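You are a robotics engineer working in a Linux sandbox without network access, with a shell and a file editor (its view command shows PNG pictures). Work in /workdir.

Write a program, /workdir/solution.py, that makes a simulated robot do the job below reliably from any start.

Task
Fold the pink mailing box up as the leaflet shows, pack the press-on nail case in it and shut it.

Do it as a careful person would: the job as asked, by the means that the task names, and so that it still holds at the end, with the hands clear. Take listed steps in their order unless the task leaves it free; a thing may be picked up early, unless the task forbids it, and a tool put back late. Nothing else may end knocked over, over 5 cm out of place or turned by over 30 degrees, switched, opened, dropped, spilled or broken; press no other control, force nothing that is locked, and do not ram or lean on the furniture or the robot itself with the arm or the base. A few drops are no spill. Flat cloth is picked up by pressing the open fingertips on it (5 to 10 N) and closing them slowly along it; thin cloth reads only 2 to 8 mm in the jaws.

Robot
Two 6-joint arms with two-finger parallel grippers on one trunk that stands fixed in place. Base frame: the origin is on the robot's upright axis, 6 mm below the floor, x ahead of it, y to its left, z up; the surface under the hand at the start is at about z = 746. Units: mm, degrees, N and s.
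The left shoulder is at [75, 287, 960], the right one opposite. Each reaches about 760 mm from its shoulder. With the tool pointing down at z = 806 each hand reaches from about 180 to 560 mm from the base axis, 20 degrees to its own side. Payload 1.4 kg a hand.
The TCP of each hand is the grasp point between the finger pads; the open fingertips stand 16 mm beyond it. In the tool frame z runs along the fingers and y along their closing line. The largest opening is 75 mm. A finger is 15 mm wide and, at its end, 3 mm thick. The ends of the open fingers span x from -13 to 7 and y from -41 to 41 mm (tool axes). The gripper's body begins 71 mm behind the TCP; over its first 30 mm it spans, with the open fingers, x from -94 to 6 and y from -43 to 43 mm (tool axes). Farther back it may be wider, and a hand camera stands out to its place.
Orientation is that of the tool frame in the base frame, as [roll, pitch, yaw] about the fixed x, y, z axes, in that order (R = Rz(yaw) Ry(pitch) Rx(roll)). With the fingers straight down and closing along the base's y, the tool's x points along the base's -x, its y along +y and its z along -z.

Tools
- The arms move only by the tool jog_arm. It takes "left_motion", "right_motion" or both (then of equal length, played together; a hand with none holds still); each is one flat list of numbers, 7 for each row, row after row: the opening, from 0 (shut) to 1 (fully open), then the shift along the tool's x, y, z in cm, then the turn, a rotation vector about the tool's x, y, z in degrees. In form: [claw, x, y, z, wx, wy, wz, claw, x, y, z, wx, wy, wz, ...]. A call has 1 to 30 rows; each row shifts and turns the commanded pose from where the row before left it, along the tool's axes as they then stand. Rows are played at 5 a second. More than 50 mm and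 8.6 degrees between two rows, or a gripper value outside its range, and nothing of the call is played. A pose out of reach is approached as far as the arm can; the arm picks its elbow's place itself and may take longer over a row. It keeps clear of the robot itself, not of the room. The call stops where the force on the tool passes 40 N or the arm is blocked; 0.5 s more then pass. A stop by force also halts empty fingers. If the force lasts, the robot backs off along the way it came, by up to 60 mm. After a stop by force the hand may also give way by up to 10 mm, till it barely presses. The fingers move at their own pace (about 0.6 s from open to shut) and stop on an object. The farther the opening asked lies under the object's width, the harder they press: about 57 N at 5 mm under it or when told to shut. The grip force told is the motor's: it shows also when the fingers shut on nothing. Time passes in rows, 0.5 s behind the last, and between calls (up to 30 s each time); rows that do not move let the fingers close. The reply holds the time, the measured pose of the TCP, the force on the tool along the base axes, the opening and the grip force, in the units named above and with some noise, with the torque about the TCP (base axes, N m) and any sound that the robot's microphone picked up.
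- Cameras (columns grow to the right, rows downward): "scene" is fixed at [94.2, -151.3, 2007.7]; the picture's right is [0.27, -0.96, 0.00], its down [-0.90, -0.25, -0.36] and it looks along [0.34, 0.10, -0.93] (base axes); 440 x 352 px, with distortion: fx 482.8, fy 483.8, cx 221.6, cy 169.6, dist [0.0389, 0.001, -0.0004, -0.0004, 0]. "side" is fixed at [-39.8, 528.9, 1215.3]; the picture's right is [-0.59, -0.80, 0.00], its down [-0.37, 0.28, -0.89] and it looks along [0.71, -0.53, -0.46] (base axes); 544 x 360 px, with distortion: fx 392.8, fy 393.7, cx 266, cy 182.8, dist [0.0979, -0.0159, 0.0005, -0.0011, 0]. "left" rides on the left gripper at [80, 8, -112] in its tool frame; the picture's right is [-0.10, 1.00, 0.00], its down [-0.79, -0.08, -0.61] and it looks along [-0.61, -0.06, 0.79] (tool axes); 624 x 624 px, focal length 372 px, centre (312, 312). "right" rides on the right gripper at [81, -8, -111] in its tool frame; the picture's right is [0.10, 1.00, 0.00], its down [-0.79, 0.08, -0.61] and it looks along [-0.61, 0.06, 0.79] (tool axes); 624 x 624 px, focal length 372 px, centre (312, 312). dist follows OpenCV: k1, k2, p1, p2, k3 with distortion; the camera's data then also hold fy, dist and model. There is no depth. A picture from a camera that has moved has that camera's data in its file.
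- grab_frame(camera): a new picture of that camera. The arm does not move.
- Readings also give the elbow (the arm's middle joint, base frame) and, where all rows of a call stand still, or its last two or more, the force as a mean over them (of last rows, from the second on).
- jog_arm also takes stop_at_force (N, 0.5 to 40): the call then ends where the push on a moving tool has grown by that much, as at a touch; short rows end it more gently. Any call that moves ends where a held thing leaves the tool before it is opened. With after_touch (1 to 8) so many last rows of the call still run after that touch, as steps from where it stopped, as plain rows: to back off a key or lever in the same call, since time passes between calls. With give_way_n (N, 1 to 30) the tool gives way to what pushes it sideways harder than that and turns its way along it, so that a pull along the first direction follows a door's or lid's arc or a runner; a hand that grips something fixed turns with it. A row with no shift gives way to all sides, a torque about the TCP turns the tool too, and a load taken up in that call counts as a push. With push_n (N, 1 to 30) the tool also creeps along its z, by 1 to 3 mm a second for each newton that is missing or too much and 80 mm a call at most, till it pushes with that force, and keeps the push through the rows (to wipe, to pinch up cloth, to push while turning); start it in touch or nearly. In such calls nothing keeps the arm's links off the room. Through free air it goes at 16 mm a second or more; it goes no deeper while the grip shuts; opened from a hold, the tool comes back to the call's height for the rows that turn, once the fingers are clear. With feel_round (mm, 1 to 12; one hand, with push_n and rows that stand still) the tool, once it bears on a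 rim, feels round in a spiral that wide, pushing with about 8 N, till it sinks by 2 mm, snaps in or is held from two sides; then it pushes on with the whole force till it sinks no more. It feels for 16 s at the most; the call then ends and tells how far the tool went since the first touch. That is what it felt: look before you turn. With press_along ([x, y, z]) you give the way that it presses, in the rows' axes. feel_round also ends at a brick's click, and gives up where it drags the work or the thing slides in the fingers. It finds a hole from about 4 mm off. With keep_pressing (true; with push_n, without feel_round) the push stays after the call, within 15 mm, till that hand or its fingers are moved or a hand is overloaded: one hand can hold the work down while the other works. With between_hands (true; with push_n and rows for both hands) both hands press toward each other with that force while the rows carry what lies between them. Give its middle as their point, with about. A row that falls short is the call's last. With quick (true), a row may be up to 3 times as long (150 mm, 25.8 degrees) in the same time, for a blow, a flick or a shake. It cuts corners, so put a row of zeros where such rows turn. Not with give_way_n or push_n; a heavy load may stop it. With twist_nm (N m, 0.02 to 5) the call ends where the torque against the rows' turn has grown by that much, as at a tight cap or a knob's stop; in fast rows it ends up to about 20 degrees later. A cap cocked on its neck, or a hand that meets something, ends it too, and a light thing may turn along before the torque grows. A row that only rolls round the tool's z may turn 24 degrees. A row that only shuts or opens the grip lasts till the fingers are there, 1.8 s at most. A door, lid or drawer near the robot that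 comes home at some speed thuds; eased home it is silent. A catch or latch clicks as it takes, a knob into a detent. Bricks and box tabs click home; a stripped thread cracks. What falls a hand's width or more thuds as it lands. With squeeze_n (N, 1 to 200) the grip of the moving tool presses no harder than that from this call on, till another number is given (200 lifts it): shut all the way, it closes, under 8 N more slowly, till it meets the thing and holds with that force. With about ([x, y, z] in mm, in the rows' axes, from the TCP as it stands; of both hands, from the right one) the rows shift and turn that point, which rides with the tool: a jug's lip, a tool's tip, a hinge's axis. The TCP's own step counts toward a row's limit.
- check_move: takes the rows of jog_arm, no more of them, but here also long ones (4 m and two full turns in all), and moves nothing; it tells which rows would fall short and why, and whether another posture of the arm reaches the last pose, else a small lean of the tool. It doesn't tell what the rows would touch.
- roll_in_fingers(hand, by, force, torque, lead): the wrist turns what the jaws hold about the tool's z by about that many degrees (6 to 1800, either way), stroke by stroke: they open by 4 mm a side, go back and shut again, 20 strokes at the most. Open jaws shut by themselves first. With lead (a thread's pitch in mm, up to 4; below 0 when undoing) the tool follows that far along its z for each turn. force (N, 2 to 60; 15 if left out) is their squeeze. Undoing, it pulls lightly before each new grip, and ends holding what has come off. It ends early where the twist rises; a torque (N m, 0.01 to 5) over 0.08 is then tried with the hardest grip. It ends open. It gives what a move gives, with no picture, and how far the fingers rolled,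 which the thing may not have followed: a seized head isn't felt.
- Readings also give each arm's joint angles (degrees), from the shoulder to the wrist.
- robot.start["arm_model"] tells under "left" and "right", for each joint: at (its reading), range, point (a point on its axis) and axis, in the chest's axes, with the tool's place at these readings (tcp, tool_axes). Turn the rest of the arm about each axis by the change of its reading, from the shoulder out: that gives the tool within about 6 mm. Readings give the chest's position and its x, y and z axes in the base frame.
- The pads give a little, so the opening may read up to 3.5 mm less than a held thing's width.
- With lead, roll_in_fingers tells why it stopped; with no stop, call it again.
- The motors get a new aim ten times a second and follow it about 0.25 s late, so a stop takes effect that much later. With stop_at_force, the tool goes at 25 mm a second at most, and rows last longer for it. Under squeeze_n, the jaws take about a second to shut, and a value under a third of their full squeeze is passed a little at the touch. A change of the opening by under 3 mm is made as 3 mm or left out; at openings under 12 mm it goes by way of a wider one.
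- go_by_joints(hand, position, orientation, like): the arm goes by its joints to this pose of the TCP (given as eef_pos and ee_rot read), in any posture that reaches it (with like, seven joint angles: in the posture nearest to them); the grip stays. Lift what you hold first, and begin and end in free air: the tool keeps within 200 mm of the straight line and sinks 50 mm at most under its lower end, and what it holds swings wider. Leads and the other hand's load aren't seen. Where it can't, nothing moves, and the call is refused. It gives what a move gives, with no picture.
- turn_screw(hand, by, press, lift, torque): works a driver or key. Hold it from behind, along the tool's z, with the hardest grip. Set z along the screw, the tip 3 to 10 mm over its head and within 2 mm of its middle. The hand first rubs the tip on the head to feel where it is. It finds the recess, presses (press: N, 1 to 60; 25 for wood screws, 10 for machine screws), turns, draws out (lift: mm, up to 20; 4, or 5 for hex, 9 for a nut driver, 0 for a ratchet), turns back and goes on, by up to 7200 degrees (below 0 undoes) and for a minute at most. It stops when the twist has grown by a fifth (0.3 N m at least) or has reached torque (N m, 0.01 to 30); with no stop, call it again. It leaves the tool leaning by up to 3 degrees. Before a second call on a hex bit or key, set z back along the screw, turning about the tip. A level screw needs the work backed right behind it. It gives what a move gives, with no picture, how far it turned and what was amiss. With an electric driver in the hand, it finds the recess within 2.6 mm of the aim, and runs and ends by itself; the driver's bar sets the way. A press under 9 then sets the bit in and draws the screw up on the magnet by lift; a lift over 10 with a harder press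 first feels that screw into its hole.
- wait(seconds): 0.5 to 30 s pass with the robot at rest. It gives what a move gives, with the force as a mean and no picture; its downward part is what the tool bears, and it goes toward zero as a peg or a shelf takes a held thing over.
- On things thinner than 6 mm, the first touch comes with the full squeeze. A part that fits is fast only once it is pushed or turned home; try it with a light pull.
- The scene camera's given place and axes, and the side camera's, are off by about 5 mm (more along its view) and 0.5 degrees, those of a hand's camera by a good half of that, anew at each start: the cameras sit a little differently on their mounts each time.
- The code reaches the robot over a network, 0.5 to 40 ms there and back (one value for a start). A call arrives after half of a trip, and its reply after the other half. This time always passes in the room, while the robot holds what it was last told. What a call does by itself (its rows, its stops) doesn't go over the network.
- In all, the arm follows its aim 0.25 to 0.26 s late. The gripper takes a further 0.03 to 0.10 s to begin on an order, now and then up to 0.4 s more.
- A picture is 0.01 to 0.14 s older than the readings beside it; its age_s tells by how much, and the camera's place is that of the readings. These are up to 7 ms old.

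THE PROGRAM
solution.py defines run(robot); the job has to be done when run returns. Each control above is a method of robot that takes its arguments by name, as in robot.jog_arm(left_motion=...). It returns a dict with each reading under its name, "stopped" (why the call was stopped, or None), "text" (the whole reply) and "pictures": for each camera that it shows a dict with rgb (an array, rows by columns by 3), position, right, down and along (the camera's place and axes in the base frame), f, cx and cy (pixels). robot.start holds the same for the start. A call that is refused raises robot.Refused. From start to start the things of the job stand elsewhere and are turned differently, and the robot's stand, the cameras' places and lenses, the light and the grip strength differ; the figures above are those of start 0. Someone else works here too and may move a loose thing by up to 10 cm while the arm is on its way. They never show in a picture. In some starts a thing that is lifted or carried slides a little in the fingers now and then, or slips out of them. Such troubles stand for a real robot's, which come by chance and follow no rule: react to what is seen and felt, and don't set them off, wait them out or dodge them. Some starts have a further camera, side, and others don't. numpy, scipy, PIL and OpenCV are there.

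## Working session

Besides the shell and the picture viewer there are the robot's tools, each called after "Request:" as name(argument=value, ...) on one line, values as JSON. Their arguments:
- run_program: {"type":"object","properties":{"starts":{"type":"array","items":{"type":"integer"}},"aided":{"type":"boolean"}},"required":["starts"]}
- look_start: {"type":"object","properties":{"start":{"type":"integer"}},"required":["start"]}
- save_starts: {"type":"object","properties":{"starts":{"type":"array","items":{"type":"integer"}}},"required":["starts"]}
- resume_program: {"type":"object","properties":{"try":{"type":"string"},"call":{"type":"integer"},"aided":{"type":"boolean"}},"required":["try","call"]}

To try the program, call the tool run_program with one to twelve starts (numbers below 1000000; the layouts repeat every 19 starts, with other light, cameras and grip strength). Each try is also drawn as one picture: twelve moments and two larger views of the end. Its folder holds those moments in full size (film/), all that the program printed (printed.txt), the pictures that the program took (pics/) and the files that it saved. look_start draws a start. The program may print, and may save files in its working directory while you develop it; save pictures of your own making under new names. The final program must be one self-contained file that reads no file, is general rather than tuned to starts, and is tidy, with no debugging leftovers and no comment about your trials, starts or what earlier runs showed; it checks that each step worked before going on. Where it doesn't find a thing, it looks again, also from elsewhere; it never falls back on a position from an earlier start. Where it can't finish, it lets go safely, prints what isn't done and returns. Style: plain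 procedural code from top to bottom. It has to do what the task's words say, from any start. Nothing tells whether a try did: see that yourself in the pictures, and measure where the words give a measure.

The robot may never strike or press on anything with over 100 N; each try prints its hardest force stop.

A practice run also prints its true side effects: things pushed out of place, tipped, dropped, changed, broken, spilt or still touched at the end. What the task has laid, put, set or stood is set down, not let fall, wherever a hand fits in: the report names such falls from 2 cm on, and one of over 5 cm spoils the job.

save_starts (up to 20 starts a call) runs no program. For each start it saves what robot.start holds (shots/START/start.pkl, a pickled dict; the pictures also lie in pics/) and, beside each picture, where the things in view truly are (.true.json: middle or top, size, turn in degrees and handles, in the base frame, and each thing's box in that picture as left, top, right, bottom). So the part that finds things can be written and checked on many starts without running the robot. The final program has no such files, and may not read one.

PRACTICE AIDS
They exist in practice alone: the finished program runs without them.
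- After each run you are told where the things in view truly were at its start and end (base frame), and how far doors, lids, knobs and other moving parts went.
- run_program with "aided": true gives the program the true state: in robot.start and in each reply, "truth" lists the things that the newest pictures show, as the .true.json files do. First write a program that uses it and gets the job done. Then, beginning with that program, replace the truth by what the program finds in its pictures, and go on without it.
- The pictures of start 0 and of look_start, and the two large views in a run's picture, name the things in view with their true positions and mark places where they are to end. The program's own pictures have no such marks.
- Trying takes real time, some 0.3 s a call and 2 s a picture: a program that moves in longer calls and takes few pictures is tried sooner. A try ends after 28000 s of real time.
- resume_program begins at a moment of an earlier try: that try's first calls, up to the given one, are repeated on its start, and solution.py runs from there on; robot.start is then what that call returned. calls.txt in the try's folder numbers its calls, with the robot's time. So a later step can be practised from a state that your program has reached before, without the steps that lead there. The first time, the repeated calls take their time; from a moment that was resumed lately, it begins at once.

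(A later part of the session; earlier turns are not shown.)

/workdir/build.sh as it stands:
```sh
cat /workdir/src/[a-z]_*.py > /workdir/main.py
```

```bash
cd /workdir && ls && wc -l src/* dev.py && cat src/a_base.py src/b_see.py
```

```text
__pycache__
ak.py
bodyfit.py
build.sh
cal1.py
cal2.py
caps.pkl
col.py
colfit.py
colfit2.py
dev.py
ex.py
exp_ears.py
fing.py
fr.py
fr2.py
geo.py
kin.py
lg.py
lg2.py
lg3.py
lg4.py
lg5.py
lg6.py
lib.py
main.py
mont.py
oth.pkl
othfit.py
pics
pl2.py
plan.py
rect.py
runs
scan.py
sh.py
shots
solution.py
src
start0
steps.py
t1.py
t10.py
t2.py
t3.py
t4.py
t5.py
t6.py
t7.py
t8.py
t9.py
tmp
top.py
trk.py
v.py
v2.py
  220 src/a_base.py
  307 src/b_see.py
   99 src/c_find.py
  178 src/d_move.py
   77 src/e_shift.py
  319 src/f_fold.py
  119 src/g_case.py
   22 src/h_lid.py
   70 src/z_run.py
   95 dev.py
 1506 total
"""Fold the pink mailing box, pack the press-on nail case in it and shut the lid.

Units are mm, degrees and N.  The box frame has its origin under the middle of the
box's base, x toward the right side, y toward the lid and z up.
"""
import re
from types import SimpleNamespace

import cv2
import numpy as np
from scipy.spatial.transform import Rotation

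S = SimpleNamespace()  # all that is known about the robot and the work
LEFT, RIGHT = HANDS = ('left', 'right')
OTHER = {LEFT: RIGHT, RIGHT: LEFT}


class Balked(Exception):
    """A step could not be carried through."""


def need(condition, trouble):
    if not condition:
        raise Balked(trouble)


# ---------------------------------------------------------------- geometry

def vec(*values):
    return np.array(values, float)


def sin(a):
    return np.sin(np.radians(a))


def cos(a):
    return np.cos(np.radians(a))


def atan2(y, x):
    return np.degrees(np.arctan2(y, x))


def wrap(a, period=360):
    return (a + period / 2) % period - period / 2


def norm(v):
    return np.linalg.norm(v, axis=-1)


def rx(a):
    return np.array([[1, 0, 0], [0, cos(a), -sin(a)], [0, sin(a), cos(a)]])


def ry(a):
    return np.array([[cos(a), 0, sin(a)], [0, 1, 0], [-sin(a), 0, cos(a)]])


def rz(a):
    return np.array([[cos(a), -sin(a), 0], [sin(a), cos(a), 0], [0, 0, 1]])


def rotation(turn):
    return Rotation.from_rotvec(np.radians(turn)).as_matrix()


def turn_of(R):
    return np.degrees(Rotation.from_matrix(R).as_rotvec())


def block(xs, ys, zs):
    return np.array([(x, y, z) for x in xs for y in ys for z in zs], float)


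UP = vec(0, 0, 1)
ZERO = vec(0, 0, 0)
TIP = vec(0, 0, 16)  # between the fingertips, in the tool frame
DOWN = np.diag([-1., 1, -1])


def lean(out, a, fan=0, flip=1):
    """Tool closing along heading out, its body leant by a against out and by fan across it."""
    return rz(out) @ ry(-a) @ rx(fan) @ rz(90 * flip) @ DOWN


def stick(yaw, tilt=21):
    """Tool tilted toward its camera; at 21 degrees the tapered fingers stand upright."""
    return rz(yaw) @ ry(tilt) @ rz(180) @ DOWN


# ---------------------------------------------------------------- the arms

SIDE = {LEFT: 1, RIGHT: -1}
LOW = vec(-148, -88, 2, -88, 2, -118)
HIGH = vec(173, 118, 175, 88, 178, 118)
PARKED = vec(0, 0, 95, 80, 90, 0)
STIFFNESS = vec(80, 80, 80, 10, 10, 10)  # N m a radian
STICTION = vec(.27, .85, .7, .55, .38, .42)  # degrees by which a joint trails its aim
FLANGE = np.array([[0, 0, 1], [0, 1, 0], [-1, 0, 0.]])
WRIST = vec(-44, 0, -166.3)
HAND_CORNERS = np.array([TIP, [90, 8, -125], [-90, 0, -80], [-45, 60, -90], [-45, -60, -90], WRIST])
TRUNK_X = 180  # no part of a hand may come nearer to the trunk


def chain(hand, q):
    """TCP, tool axes, and a point and an axis for each joint."""
    s = SIDE[hand]
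    A = rz(-s * q[0])
    p1 = vec(60, 300 * s, 960)
    p2 = p1 + A @ [20, 0, 0]
    p3 = p2 + A @ ry(q[1]) @ [0, 0, 264]
    p4 = p3 + A @ ry(q[1] + q[2] - 90) @ [245, 0, 60]
    B = A @ ry(q[1] + q[2] + q[3] - 90)
    p5 = p4 + B @ [74, 0, 0]
    R = B @ rz(s * (q[4] - 90)) @ rx(-s * q[5]) @ FLANGE
    axes = [[0, 0, -s], A[:, 1], A[:, 1], A[:, 1], s * B[:, 2], -s * R[:, 2]]
    return p5 - R @ WRIST, R, np.array([p1, p2, p3, p4, p5, p5]), np.array(axes)


def solve(hand, p, R):
    """Joint readings that truly bring the TCP to (p, R), and the margin (below 0: out of reach)."""
    s = SIDE[hand]
    error = S.x[ARM[hand]]
    W = p + R @ (WRIST - error[TOOL]) - error[MOUNT] - [60, 300 * s, 960]
    swing = atan2(W[..., 1], W[..., 0])
    M = R @ FLANGE.T
    c, n = cos(swing)[..., None], sin(swing)[..., None]
    M0, M1 = c * M[..., 0, :] + n * M[..., 1, :], c * M[..., 1, :] - n * M[..., 0, :]
    pitch = atan2(-M[..., 2, 0], M0[..., 0])
    yaw = np.degrees(np.arcsin(np.clip(M1[..., 0], -1, 1)))
    roll = atan2(-M1[..., 2], M1[..., 1])
    r, z = np.hypot(W[..., 0], W[..., 1]) - 20 - 74 * cos(pitch), W[..., 2] + 74 * sin(pitch)
    span, upper, fore = np.hypot(r, z), 264, 252.24
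    elbow = np.degrees(np.arccos(np.clip((span ** 2 - upper ** 2 - fore ** 2) / (2 * upper * fore), -1, 1)))
    lift = atan2(r, z) - atan2(fore * sin(elbow), upper + fore * cos(elbow))
    q = np.stack([-s * swing, lift, elbow + 13.76, pitch - lift - elbow + 76.24, s * yaw + 90, -s * roll], -1)
    q = q - error[OFFSET] - sag(q) @ error[SAG]
    trunk = p[..., 0] + (R[..., 0, :] @ HAND_CORNERS.T).min(-1) - TRUNK_X
    return q, np.minimum(np.minimum(q - LOW, HIGH - q).min(-1), np.minimum((upper + fore - span) / 2, trunk / 3))


def sag(q):
    """How far the hand's weight bends each of the three pitching joints, up to a factor each."""
    wrist = 130 * sin(q[..., 1] + q[..., 2] + q[..., 3])
    elbow = wrist + 252 * sin(q[..., 1] + q[..., 2] - 13.76)
    levers = np.stack([(elbow + 264 * sin(q[..., 1])) / 300, elbow / 300, wrist / 100], -1)
    return np.eye(6, 3, -1) * levers[..., None, :]


def balls(hand, q, opening):
    """Middles and radii of balls that stand for the hand, its camera, the wrist and the forearm."""
    p, R, (_, _, elbow, bend, wrist, _), axes = chain(hand, q)
    on_hand = [(-44, 0, -95, 28), (*WRIST, 34), (92, 0, -128, 24), (45, 0, -125, 10)]
    for y in (1, -1):
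        on_hand += [(0, y * opening / 2, 8, 6), (-18, y * (opening / 2 + 4), -25, 10),
                    (-5, y * 48, -68, 8), (-48, y * 48, -62, 8), (-88, y * 48, -68, 12)]
    on_hand, out = np.array(on_hand), 70 * SIDE[hand] * axes[4]
    on_arm = [wrist + out, (wrist + bend) / 2 + out, bend, (2 * bend + elbow) / 3]
    return np.r_[p + on_hand[:, :3] @ R.T, on_arm], np.r_[on_hand[:, 3], 34, 30, 51, 35]


def clearance(a, b):
    return (norm(a[0][:, None] - b[0]) - a[1][:, None] - b[1]).min()


def true_pose(hand, q):
    error = S.x[ARM[hand]]
    p, R = chain(hand, q + error[OFFSET] + sag(q) @ error[SAG])[:2]
    return p + R @ error[TOOL] + error[MOUNT], R


def read_pose(hand):
    R = Rotation.from_euler('xyz', S.reply[hand + '_ee_rot'], degrees=True).as_matrix()
    return vec(*S.reply[hand + '_eef_pos']), R


def joints(hand):
    return np.delete(vec(*S.reply[hand + '_joint angles']), 2)


def width(hand):
    return S.reply[hand + '_gripper_width']


# ---------------------------------------------------------------- the estimate
# One Kalman filter (S.x, S.cov) holds the errors of both arms and the pose of the box.

OFFSET, MOUNT, TOOL, CAMERA, SAG = slice(0, 6), slice(6, 9), slice(9, 12), slice(12, 15), slice(15, 18)
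ARM = {LEFT: slice(0, 18), RIGHT: slice(18, 36)}
BOX = slice(36, 40)  # x, y, z, yaw
ARM_MEAN = np.r_[np.zeros(15), .5, .3, .8]
ARM_SPREAD = np.r_[1, 1, 1, 2.2, 2.5, 2.5, [4.5] * 3, [2] * 3, [.35] * 3, [.3] * 3]


def box():
    return S.x[BOX][:3].copy(), rz(S.x[BOX][3])


def loosen(mm, deg):
    """The box may have slid by about this much."""
    S.cov[BOX, BOX] += np.diag(vec(mm, mm, 0, deg) ** 2)


def apparent_motion(hand):
    """How the box seems to shift and turn in a hand's camera: per entry of S.x, and by chance."""
    q = joints(hand)
    p, R, points, axes = chain(hand, q)
    o = box()[0]

    def about(axes, points):
        return np.r_[np.radians(np.cross(axes, o - points)).T, axes.T]

    by_joints, by_camera, by_shift = about(axes, points), about(R.T, p + R @ TIP), np.eye(6, 3)
    G = np.zeros((6, len(S.x)))
    G[:, ARM[hand]] = -np.c_[by_joints, by_shift, by_shift @ R, by_camera, by_joints @ sag(q)]
    G[:, BOX] = np.eye(6)[:, [0, 1, 2, 5]]
    chance = np.c_[.8 * by_shift, .25 * by_camera]
    return G, chance @ chance.T


# ---------------------------------------------------------------- the card

def mirrored(outline):
    return [(-x, y) for x, y in outline[::-1]]


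def whole(half):
    return half + mirrored(half)


CARD = 3.0  # thickness
# name: parent, a point on the crease, the crease's axis, outline in the flat blank
PANELS = {
    'base': (None, None, None, whole([(86.5, -69), (86.5, 69)])),
    'front': ('base', (0, -69), (-1, 0), whole([(87.5, -112), (87.5, -69)])),
    'top': ('front', (0, -112), (-1, 0), whole([(84, -119), (84, -112)])),
    'inner': ('top', (0, -119), (-1, 0),
              whole([(29, -160), (31, -163), (64, -163), (66, -160), (81, -160), (83, -119)])),
    'back': ('base', (0, 69), (1, 0), whole([(86.5, 69), (86.5, 112)])),
    'lid': ('back', (0, 112), (1, 0), whole([(82.5, 112), (82.5, 240)])),
    'flap': ('lid', (0, 240), (1, 0), whole([(76.5, 240), (65.5, 275)])),
}
for sign, end, shape in ((1, 'R', list), (-1, 'L', mirrored)):
    PANELS['side' + end] = ('base', (sign * 86.5, 0), (0, -sign),
                            shape([(86.5, -65.7), (129.2, -65.7), (129.2, 65.7), (86.5, 65.7)]))
    PANELS['fear' + end] = ('side' + end, (0, -65.7), (-1, 0),
                            shape([(89, -65.7), (89, -122), (117, -122), (127, -101.5), (127, -65.7)]))
    PANELS['bear' + end] = ('side' + end, (0, 65.7), (1, 0),
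                            shape([(89, 65.7), (127, 65.7), (127, 97), (117, 116.3), (89, 116.3)]))
    PANELS['wing' + end] = ('lid', (sign * 82, 0), (0, -sign),
                            shape([(82.5, 118), (90.5, 120), (98, 126.3), (106, 136.5), (116.3, 155.5),
                                   (116.3, 219.7), (82.5, 233.3)]))
NAMES = list(PANELS)
SLOT = [(30, -64.2), (30, -60.5), (64.6, -60.5), (64.6, -64.2)]


def cut_edges():
    """Panel and end points of every edge that is not a crease."""
    edges = []
    for name, outline in [(n, PANELS[n][3]) for n in NAMES] + [('base', SLOT), ('base', mirrored(SLOT))]:
        creases = [(p, axis) for n, (parent, p, axis, _) in PANELS.items() if parent and name in (n, parent)]
        for ends in np.array(list(zip(outline, outline[1:] + outline[:1])), float):
            if not any(np.abs((ends - p) @ axis[::-1]).max() < 1 for p, axis in creases):
                edges.append((NAMES.index(name), *ends))
    return edges


def edge_samples():
    """Rows of panel, x, y and outward normal, every 3 mm along the cut edges."""
    rows = []
    for k, a, b in EDGES:
        count = max(1, int(norm(b - a) / 3))
        along = (b - a) / norm(b - a)
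        rows += [(k, *(a + (b - a) * (i + .5) / count), along[1], -along[0]) for i in range(count)]
    return np.array(rows)


EDGES = cut_edges()
SAMPLES = edge_samples()


def frames(angles, o=ZERO, B=np.eye(3)):
    """Rotations and shifts that take each panel from the flat blank to where it stands."""
    Rs, ts = [B], [o]
    for name in NAMES[1:]:
        parent, p, axis, _ = PANELS[name]
        k, p = NAMES.index(parent), vec(*p, CARD / 2)
        Q = rx(axis[0] * angles[name]) if axis[0] else ry(axis[1] * angles[name])
        ts.append(ts[k] + Rs[k] @ (p - Q @ p))
        Rs.append(Rs[k] @ Q)
    return np.array(Rs), np.array(ts)


def place(F, k, points):
    return (F[0][k] @ points[..., None])[..., 0] + F[1][k]


def on_panel(name, point, **angles):
    """Where a point of the flat blank now is in the box frame, or would be at these angles."""
    return place(frames({**S.angle, **angles}), NAMES.index(name), vec(*point))


# ---------------------------------------------------------------- cameras

# Weights on log colours, both blind to shade: pink is about zero on wood and greys, warm is high on wood
PINK, WARM = np.float32([1, -2.3, 1.3]), np.float32([1, 0, -1])


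def project(cam, P):
    d = P - cam['position']
    z = np.maximum(d @ cam['along'], 1)
    x, y = d @ cam['right'] / z, d @ cam['down'] / z
    stretch = distortion(cam, x * x + y * y)
    return np.stack([x * stretch * cam['f'] + cam['cx'], y * stretch * cam.get('fy', cam['f']) + cam['cy']], -1)


def distortion(cam, r2):
    return 1 + cam['dist'][0] * r2 + cam['dist'][1] * r2 * r2 if 'dist' in cam else 1


def sample(image, uv):
    uv = (uv - .5).astype(np.float32)
    return cv2.remap(image, uv[..., 0], uv[..., 1], cv2.INTER_LINEAR, borderMode=cv2.BORDER_REPLICATE)


def log_colours(cam):
    return np.log(cv2.GaussianBlur(cam['rgb'].astype(np.float32), (0, 0), .7) + 12)


def camera_shift(cam, p, R, opening):
    """How far a hand's camera sits from its given place, from the outline of the fingertips."""
    light = log_colours(cam).mean(-1)
    slopes, offsets = [], []
    for s in (1, -1):
        corners = ((6, 5.2, 0), (6, 2.5, 16), (6, 0, 16), (-6, 0, 16), (-24, 0, -3.6))
        corners = p + np.array([(x, s * (opening / 2 + .7 + t), z) for x, t, z in corners]) @ R.T
        U = project(cam, corners)
        uv, across = [], []
        for a, b, count in zip(U, U[1:], (10, 6, 12, 10)):
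            uv += [a + (b - a) * (i + .5) / count for i in range(count)]
            across += [(b - a)[::-1] * [1, -1] / norm(b - a)] * count
        uv, across = np.array(uv), np.array(across) * np.sign(-across[12][1])
        best = np.zeros(2)
        for span, step, gap, contrast in ((28, 1, 2, .6), (1.5, .125, 1, 2)):
            steps = np.arange(-span, span + .01, step)
            tries = best + np.stack(np.meshgrid(steps, steps), -1).reshape(-1, 1, 2)
            edge = sample(light, uv + tries + gap * across) - sample(light, uv + tries - gap * across)
            score = np.tanh(edge / contrast).mean(1)
            if gap > 1 and score.max() < .6:
                return None
            best = tries[score.argmax(), 0]
        slopes += list((project(cam, corners[1] - R.T) - project(cam, corners[1])).T)
        offsets += list(best)
    shift = np.linalg.lstsq(np.array(slopes), np.array(offsets), rcond=None)[0]
    return shift if np.abs(np.array(slopes) @ shift - offsets).max() < 1.5 else None


def picture(name):
    """A new picture; a hand's camera is put where it truly is."""
    shot = S.robot.grab_frame(camera=name)['pictures'][name]
    cam = {key: np.array(value) if isinstance(value, (list, tuple)) else value for key, value in shot.items()}
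    if name in HANDS:
        p, R = read_pose(name)
        shifts = S.shifts[name]
        if width(name) > 40 and len(shifts) < 5:
            shift = camera_shift(cam, p, R, width(name))
            if shift is not None:
                shifts.append(shift)
        local = R.T @ (cam['position'] - p) + (np.median(shifts, 0) if shifts else 0)
        p, Q = true_pose(name, joints(name))
        mount = Q @ rotation(S.x[ARM[name]][CAMERA])
        cam['position'] = p + Q @ TIP + mount @ (local - TIP)
        for key in ('right', 'down', 'along'):
            cam[key] = mount @ R.T @ cam[key]
    return cam


def hand_hulls(hand):
    """Convex pieces of a hand, in the base frame."""
    rings = (((-6, 6), 2.5, 16), ((-28, 6), 7, -8), ((-65, 6), 23, -46), ((-94, 7), 24, -52), ((-94, 7), 24, -71))
    hulls = [block((-94, 8), (-45, 45), (-66, -95)), block((-80, -8), (-36, 36), (-95, -200))]
    for s in (1, -1):
        finger = [block(xs, s * (width(hand) / 2 + vec(0, thick)), [z]) for xs, thick, z in rings]
        hulls += [np.r_[a, b] for a, b in zip(finger, finger[1:])]
    p, R = true_pose(hand, joints(hand))
    return [p + hull @ R.T for hull in hulls]


def covered(cam, hulls, grow):
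    mask = np.zeros(cam['rgb'].shape[:2], np.uint8)
    for hull in hulls:
        hull = hull[(hull - cam['position']) @ cam['along'] > 5]
        if len(hull) > 2:
            cv2.fillConvexPoly(mask, cv2.convexHull(project(cam, hull).clip(-3000, 3000).astype(np.int32)), 1)
    return cv2.dilate(mask, np.ones((2 * grow + 1,) * 2, np.uint8)).astype(np.float32)


def render(cam, F):
    """Where the camera should see pink: the panels' faces, but not their cut edges or the slots."""
    eye, (rows, cols) = cam['position'], cam['rgb'].shape[:2]
    faces = [(0, np.c_[slot, [CARD + .2] * 4], 0) for slot in (SLOT, mirrored(SLOT))]
    for k, name in enumerate(NAMES):
        outline = PANELS[name][3]
        near = CARD * (F[0][k][:, 2] @ (eye - F[1][k]) > CARD / 2)
        faces.append((k, np.c_[outline, [near] * len(outline)], 1))
    for k, a, b in EDGES:
        if ((F[0][k].T @ (eye - F[1][k]))[:2] - a) @ [b[1] - a[1], a[0] - b[0]] > 0:
            faces.append((k, np.c_[[a, b, b, a], [0, 0, CARD, CARD]], 0))
    pink, nearness = np.zeros((rows, cols), np.float32), np.zeros((rows, cols), np.float32)
    for k, corners, colour in faces:
        P = place(F, k, corners)
        normal = np.cross(P[1] - P[0], P[2] - P[0])
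        plane = np.array([cam['right'], cam['down'], cam['along']]) @ normal / (normal @ (P[0] - eye) + 1e-9)
        depth, kept = (P - eye) @ cam['along'] - 20, []
        for i in range(len(P)):
            if depth[i - 1] * depth[i] < 0:
                kept.append(P[i] + (P[i - 1] - P[i]) * depth[i] / (depth[i] - depth[i - 1]))
            if depth[i] > 0:
                kept.append(P[i])
        if len(kept) < 3:
            continue
        inside = np.zeros((rows, cols), np.uint8)
        cv2.fillPoly(inside, [np.rint((project(cam, np.array(kept)) - .5) * 8).astype(np.int32)], 1, shift=3)
        x, y, w, h = cv2.boundingRect(inside)
        v, u = np.ogrid[y:y + h, x:x + w]
        here = plane[0] * (u - cam['cx']) / cam['f'] + plane[1] * (v - cam['cy']) / cam['f'] + plane[2]
        here = here.clip(1 / (depth.max() + 20), 1 / (max(depth.min(), 0) + 20))
        shows = (inside[y:y + h, x:x + w] > 0) & (here > nearness[y:y + h, x:x + w])
        pink[y:y + h, x:x + w][shows] = colour
        nearness[y:y + h, x:x + w][shows] = here[shows]
    return pink


def expected_edges(cam, F, hidden):
    """Points where pink should end in the picture: panel, place on it, pixel, and the way out of the pink."""
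    k, out = SAMPLES[:, 0].astype(int), np.c_[SAMPLES[:, 3:5], np.zeros(len(SAMPLES))]
    eye = ((cam['position'] - F[1])[:, None] @ F[0])[k, 0]
    near = np.c_[SAMPLES[:, 1:3], CARD * (eye[:, 2] > CARD / 2)]
    far = near * [1, 1, -1] + CARD * UP
    cut_shows = ((eye - near) * out).sum(1) > 0
    out = out + (far - near) * cut_shows[:, None]
    k, points, out = np.r_[k, k[cut_shows]], np.r_[near, far[cut_shows]], np.r_[out, -out[cut_shows]]
    uv = project(cam, place(F, k, points))
    across = (project(cam, place(F, k, points + np.cross(UP, out))) - uv)[:, ::-1] * [1, -1]
    across *= (np.sign((across * (project(cam, place(F, k, points + out)) - uv)).sum(1)) / (norm(across) + 1e-9))[:, None]
    both = uv[:, None] + vec(-3, 3)[:, None] * across[:, None]
    pink = sample(render(cam, F), both)
    keep = ((pink[:, 0] > .7) & (pink[:, 1] < .3) & (sample(hidden, both).max(1) == 0)
            & (uv > 5).all(1) & (uv < vec(*hidden.shape[::-1]) - 5).all(1))
    return k[keep], points[keep], uv[keep], across[keep]


def fit_outline(cam, hidden, angles, free, prior):
    """Shift, turn and change of the free creases that best lay the card's outline on the picture."""
    pink, (o, B), weight = log_colours(cam) @ PINK, box(), np.linalg.inv(prior)
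    random = np.random.default_rng(0)

    def pose(x):
        moved = {name: angles[name] + change for name, change in zip(free, x[6:])}
        return frames({**angles, **moved}, o + x[:3], rotation(x[3:6]) @ B)

    x = np.zeros(len(prior))
    for reach in (70, 25, 8, 4, 3):  # pixels searched on either side of each point
        k, points, uv, across = expected_edges(cam, pose(x), hidden)
        if len(k) < 12:
            return None
        steps = np.arange(-reach - 1, reach + 2.)
        lines = uv[:, None] + np.arange(-reach - 3, reach + 4.)[:, None] * across[:, None]
        p = sample(pink, lines)
        drop = (p[:, :-4] + p[:, 1:-3] - p[:, 3:-1] - p[:, 4:]) / 2 * (sample(hidden, lines)[:, 2:-2] == 0)
        J = np.array([((project(cam, place(pose(x + .01 * e), k, points)) - uv) * across).sum(1) / .01
                      for e in np.eye(len(x))]).T
        each = np.arange(len(k))
        if reach > 10:  # a random search that narrows down
            strength = np.clip((drop - .04) / .12, 0, 1).astype(np.float32)
            tries = random.multivariate_normal(0 * x, prior * (reach / 70) ** 2, 3000)
            for blur in (6, 4, 3, 2, 1.5):
                field = cv2.dilate(strength, np.ones((1, 2 * int(blur / 2) + 1), np.uint8))
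                field = cv2.GaussianBlur(field, (0, 1), blur / 2, sigmaY=.01)
                field[:, [0, -1]] = 0
                score = field[each, (np.rint(tries @ J.T).astype(int) + reach + 1).clip(0, 2 * reach + 2)].sum(1)
                best = tries[np.argsort(1.5 * ((x + tries) @ weight * (x + tries)).sum(1) - score)[:40]]
                spread = np.linalg.inv(J.T @ J * len(x) / len(J) / blur ** 2 + 4 * weight)
                tries = np.r_[best, np.repeat(best, 35, 0) + random.multivariate_normal(0 * x, spread, 1400)]
            x = x + best[0]
            continue
        i = (np.minimum(drop, .3) * (1 - .5 * (steps / reach) ** 2) + .05 * drop)[:, 1:-1].argmax(1) + 1
        before, peak, after = drop[each, i - 1], drop[each, i], drop[each, i + 1]
        found = steps[i] + np.clip(.5 * (before - after) / np.minimum(before - 2 * peak + after, -1e-6), -.5, .5)
        trust, change = np.clip((peak - .04) / .1, 0, 1), 0 * x
        for scale in reach / vec(2, 3, 4, 5):
            w = .2 * trust / (1 + ((J @ change - found) / max(scale, .8)) ** 2) ** 2 / max(1, reach / 4) ** 2
            cov = np.linalg.inv(J.T @ (J * w[:, None]) + weight)
            change = cov @ (J.T @ (w * found) - weight @ x)
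        x = x + change
    good = (np.abs(J @ change - found) < 2) & (trust > .3)
    return SimpleNamespace(x=x, cov=cov, share=good.mean(), count=good.sum(),
                           score=good.sum() - .5 * (~good).sum() - x[:6] @ weight[:6, :6] @ x[:6],
                           angles={name: angles[name] + change for name, change in zip(free, x[6:])})


def look(hand):
    """Update the estimate from a hand's camera.  Each of S.guesses names creases that may have moved."""
    cam, guesses = picture(hand), S.guesses
    hidden = covered(cam, hand_hulls(LEFT) + hand_hulls(RIGHT) + S.cargo, 5)
    G, chance = apparent_motion(hand)
    free = [name for name in NAMES[1:] if name in guesses[0] or abs(S.angle[name]) > 5]
    prior = np.diag([0.] * 6 + [8 ** 2 if name in guesses[0] else 2.5 ** 2 for name in free])
    for slide in (0, 15):
        loosen(slide, slide / 3)
        prior[:6, :6] = seen = G @ S.cov @ G.T + chance
        fits = [fit_outline(cam, hidden, {**S.angle, **guess}, free, prior) for guess in guesses]
        fit = max(filter(None, fits), key=lambda f: f.score, default=None)
        if fit and fit.share > .68:
            break
    S.dev.looked(hand, cam, hidden, fit)  #dev
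    if fit is None or fit.share < .5 or fit.count < 20:
        return False
    gain = S.cov @ G.T @ np.linalg.inv(seen)
    S.x = S.x + gain @ fit.x[:6]
    S.cov = S.cov - gain @ (seen - fit.cov[:6, :6]) @ gain.T
    S.cov[ARM[hand], ARM[hand]] += np.diag((.02 * ARM_SPREAD) ** 2)
    S.angle.update(fit.angles)
    S.guesses = [{}]
    return True
```

```bash
cd /workdir && cat src/d_move.py src/e_shift.py
```

```text
# ---------------------------------------------------------------- moving
# Moves are queued as joint positions.  S.q is where the joints are meant to come to rest; the aim
# that is sent lies beyond it, by the joints' stiction and by their give under the wanted force.

def drop_moves():
    for hand in HANDS:
        S.q[hand], S.heading[hand], S.force[hand] = joints(hand), np.zeros(6), ZERO
        S.last[hand], S.queue = (S.q[hand], S.opening[hand]), []


def reset_aims():
    """Make each arm's aim its present pose, so that the next rows start from a known one."""
    for hand in HANDS:
        S.aim[hand] = read_pose(hand)
        try:
            S.reply = S.robot.go_by_joints(hand=hand, position=S.reply[hand + '_eef_pos'],
                                           orientation=S.reply[hand + '_ee_rot'], like=S.reply[hand + '_joint angles'])
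        except S.robot.Refused:
            pass


def between(a, b, point, count):
    """Poses from a to b along which a point of the tool goes straight."""
    start, end, turn = a[0] + a[1] @ point, b[0] + b[1] @ point, turn_of(a[1].T @ b[1])
    turned = [(t, a[1] @ rotation(turn * t)) for t in np.arange(1, count + 1) / count]
    return [(start + (end - start) * t - R @ point, R) for t, R in turned]


def rows_needed(a, b, point, mm, deg):
    return int(max(norm(b[0] - a[0] + (b[1] - a[1]) @ point) / mm, norm(turn_of(a[1].T @ b[1])) / deg)) + 1


def play(hand, squeeze=None):
    """Send the queued rows.  Card that springs from the fingers ends a call, but not the move."""
    queued, S.queue = S.queue, []
    options = {'squeeze_n': squeeze} if squeeze else {}
    while queued:
        rows, sent = [], []
        while queued and len(rows) < 30:
            (p0, R0), pose = S.aim[hand], chain(hand, queued[0][0])[:2]
            count = rows_needed(S.aim[hand], pose, ZERO, 48, 8.3)
            S.aim[hand] = p, R = between(S.aim[hand], pose, ZERO, count)[0]
            rows.append([np.clip(queued[0][1] / 75, 0, 1), *(R0.T @ (p - p0) / 10), *turn_of(R0.T @ R)])
            sent.append(queued)
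            queued = queued[count == 1:]
        S.reply = S.robot.jog_arm(**{hand + '_motion': np.ravel(rows).tolist()}, **options)
        S.clicked = S.clicked or 'click' in str(S.reply.get('heard'))
        trouble = S.reply['stopped'] or ''.join(S.reply[key] for key in S.reply if 'out of reach' in key)
        if trouble:
            reset_aims()
            sprung = re.search(r'row (\d+).*left the tool', trouble)
            print('  stop', S.robot.n, trouble)  #dev
            if not sprung or S.carrier:
                drop_moves()
                raise Balked(f'{hand} hand, {trouble}')
            S.queue = [S.last[OTHER[hand]]]
            play(OTHER[hand])
            queued = sent[int(sprung[1]) - 1]


def queue(hand, q, force=ZERO, point=TIP):
    p, R, points, axes = chain(hand, q)
    S.heading[hand] = np.clip(S.heading[hand] + (q - S.q[hand]) / .15, -1, 1)
    S.q[hand], S.force[hand] = q, force
    give = np.degrees(np.cross(axes, (p + R @ point - points) / 1000) @ force / STIFFNESS)
    S.last[hand] = (q + STICTION * S.heading[hand] + give).clip(LOW, HIGH), S.opening[hand]
    S.queue.append(S.last[hand])


def path(hand, p=None, R=None, opening=None, force=ZERO, point=TIP, mm=30, deg=7, rows=None, wait=0):
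    """Queue a straight move of a point of the tool; p, R and force are in the box frame."""
    (o, B), start, still = box(), true_pose(hand, S.q[hand]), p is None and R is None
    R = start[1] if R is None else B @ R
    end = (start[0] + start[1] @ point if p is None else o + B @ p) - R @ point, R
    if opening is not None:
        S.opening[hand] = opening
    poses = between(start, end, point, rows or rows_needed(start, end, point, mm, deg))
    before, after = S.force[hand], B @ force
    for i, pose in enumerate(poses + poses[-1:] * wait):
        q = S.q[hand] if still else solve(hand, *pose)[0].clip(LOW, HIGH)
        if solve(hand, *pose)[1] < 0 and i == len(poses) - 1: print('  unreachable', S.robot.n, hand[0], '%.0f' % solve(hand, *pose)[1])  #dev
        queue(hand, q, before + (after - before) * min(1, (i + 1) / len(poses)), point)


def go(hand, *args, squeeze=None, **options):
    path(hand, *args, **options)
    return play(hand, squeeze)


def at(hand, point=TIP):
    """Where a point of the tool is now, in the box frame."""
    (o, B), (p, R) = box(), true_pose(hand, joints(hand))
    return B.T @ (p + R @ point - o)


def swing(*stations):
    """Joint positions, row by row, from the first station through the others."""
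    return [q for a, b in zip(stations, stations[1:]) for q in np.linspace(a, b, int(np.abs(b - a).max() / 6) + 2)[1:]]


def column(hand, q):
    """Joint positions from q straight up to the travelling height."""
    steps = [q]
    while len(steps) < 14:
        p, R = true_pose(hand, steps[-1])
        if (p + R @ TIP - box()[0])[2] > S.height:
            break
        q, margin = solve(hand, p + 25 * UP, R)
        steps.append(q if margin > 2 else steps[-1] - [0, 4, 0, 0, 0, 0])
    return steps


def room(hand, q):
    """The least gap between this arm and the other one or what leans back behind the card."""
    other, (normal, offset) = OTHER[hand], S.edges[1]
    middles, radii = arm = balls(hand, q, S.opening[hand])
    behind = middles[:, :2] @ normal - offset + .35 * (middles[:, 2] - box()[0][2]) - radii
    return min(clearance(arm, balls(other, joints(other), width(other))), behind.min())


def posture(hand, p, R, point=TIP):
    o, B = box()
    return solve(hand, o + B @ (p - R @ point), B @ R)


def travel(hand, p, R, opening, point=TIP):
    """Go over the top to a pose in the box frame, by a detour to the side if the other arm is in the way."""
    up, down = column(hand, S.q[hand]), column(hand, posture(hand, p, R, point)[0].clip(LOW, HIGH))[::-1]
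    for q in up[1:]:
        queue(hand, q)
    S.opening[hand] = opening
    routes = [swing(up[-1], up[-1] - aside, down[0] - aside, down[0]) for aside in np.outer((0, 10, 20), np.eye(6)[0])]
    for q in max(routes, key=lambda route: min(25, *(room(hand, q) for q in route))) + swing(*down):
        queue(hand, q)
    play(hand, 30)


def hover(hand, p, R, opening, point=TIP):
    """Go to a pose over the box and check from there where the box is."""
    travel(hand, p, R, opening, point)
    need(look(hand), 'the box is not where it was')
    if norm(at(hand, point) - p) > 12:
        go(hand, p, R, point=point)
        need(look(hand), 'the box is not where it was')


def park(hand):
    if np.abs(S.q[hand] - PARKED).max() > 3:
        for q in swing(*column(hand, S.q[hand]), PARKED):
            queue(hand, q)
        play(hand)


def rate(ways, o, B):
    """How well each way (hand, choice, cost, fingertip poses) is reached with its frame at (o, B)."""
    scores = []
    for hand, _, cost, poses in ways:
        P, Rs = np.array([p - R @ TIP for p, R in poses]), np.array([R for _, R in poses])
        margin = solve(hand, o[..., None, :] + P @ np.swapaxes(B, -1, -2), B[..., None, :, :] @ Rs)[1].min(-1)
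        scores.append(np.minimum(margin, 12) + margin / 20 + 3 * np.minimum(margin - 3, 0) - cost)
    return np.array(scores)


def best_way(ways):
    """The hand and choice that are best for reach and leave room to the other arm."""
    tight = [min(15, *(room(hand, posture(hand, *pose)[0]) for pose in poses)) - 15 for hand, _, _, poses in ways]
    scores = rate(ways, *box()) + np.array(tight) / 2
    if scores.max() < 7: print('  low score %.0f (%.0f)' % (scores.max(), tight[scores.argmax()]))  #dev
    return ways[scores.argmax()][:2]


def lone_way(ways):
    """The best way for a job of one hand; the other one is put aside."""
    hand = ways[rate(ways, *box()).argmax()][0]
    park(OTHER[hand])
    return best_way([way for way in ways if way[0] == hand])


# ---------------------------------------------------------------- finding and shifting the work

MIDDLE = vec(0, 56, 0)  # of the flat blank
OUTLINE = whole([(64, -163), (127, -115), (127, 110), (116, 220), (65, 275)])


def frame_of(pose):
    return vec(*pose[:2], box()[0][2]), rz(pose[2])


def seen_from_box(pose, p, R=DOWN):
    """A tool pose that is given in the frame of a thing at (x, y, yaw), in the box frame."""
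    (o, B), (origin, axes) = box(), frame_of(pose)
    return B.T @ (origin + axes @ p - o), B.T @ axes @ R


def views(hand, targets, count):
    """Poses, as unlike each other as may be, from which a hand's camera looks down on the targets."""
    poses = [(target - R @ vec(0, 0, 88), R) for target in targets
             for R in (rz(yaw) @ ry(tilt) @ rx(fan) @ DOWN
                       for yaw in range(0, 360, 30) for tilt in (-20, 15) for fan in (-25, 0, 25))]
    poses = [(p, R, q) for p, R in poses for q, margin in [posture(hand, p, R)] if margin > 8 and room(hand, q) > 25]
    chosen = sorted(poses, key=lambda pose: norm((pose[2] - PARKED)[4:]) + 60 * pose[1][2, 0])[:1]
    while poses and len(chosen) < count:
        chosen.append(max(poses, key=lambda pose: min(norm((pose[2] - q) * [1, 1, 1, 1, 1, .5]) for _, _, q in chosen)))
    return [pose[:2] for pose in chosen]


def pictures_of_table():
    """The scene camera's picture with the arms aside, then the hand cameras' from here and there."""
    for hand in HANDS:
        park(hand)
    yield picture('scene')
    for hand in (RIGHT, LEFT):
        for x, y in ((380, 250), (520, 250), (500, 60), (350, 60)):
            p, R = seen_from_box((x, y * SIDE[hand], 0), 200 * UP, stick(180, (x - 420) / 6))
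            if room(hand, posture(hand, p, R)[0]) > 25:
                travel(hand, p, R, 75)
                yield picture(hand)
        park(hand)


def locate_box():
    """Find the box afresh: first from afar, then from near."""
    for cam in pictures_of_table():
        if find_box(cam):
            if S.edges is NO_EDGES:
                S.edges = find_edges(cam)
            hand = LEFT if box()[0][1] > 0 else RIGHT
            park(OTHER[hand])
            for p, R in views(hand, [ZERO, MIDDLE, 2 * MIDDLE], 2):
                travel(hand, p + (S.height - 120) * UP, R, 75)
                if look(hand):
                    return True
    return False


def survey(hand):
    """Look the blank over from several sides, which shows the arm's errors."""
    park(OTHER[hand])
    seen = []
    for p, R in views(hand, block([0], (-60, 60, 160), [0]), 5):
        travel(hand, p, R, 75)
        seen.append(look(hand))
    return sum(seen) >= len(seen) - 1


def fitted(pose, support, extent):
    """The pose, shifted a little if need be to keep `support` on the table and `extent` off what stands behind."""
    shifts = block(range(-40, 41, 4), range(-80, 81, 4), [0])
    cost = ((shifts / [30, 70, 1]) ** 2).sum(1)
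    for (normal, offset), points in zip(S.edges, (support, extent)):
        gap = (pose + shifts)[:, :2] @ normal + (np.array(points) @ rz(pose[2])[:2, :2].T @ normal).min() - offset
        cost += ((30 - gap).clip(0) / 15) ** 2
    return pose + shifts[cost.argmin()]
```

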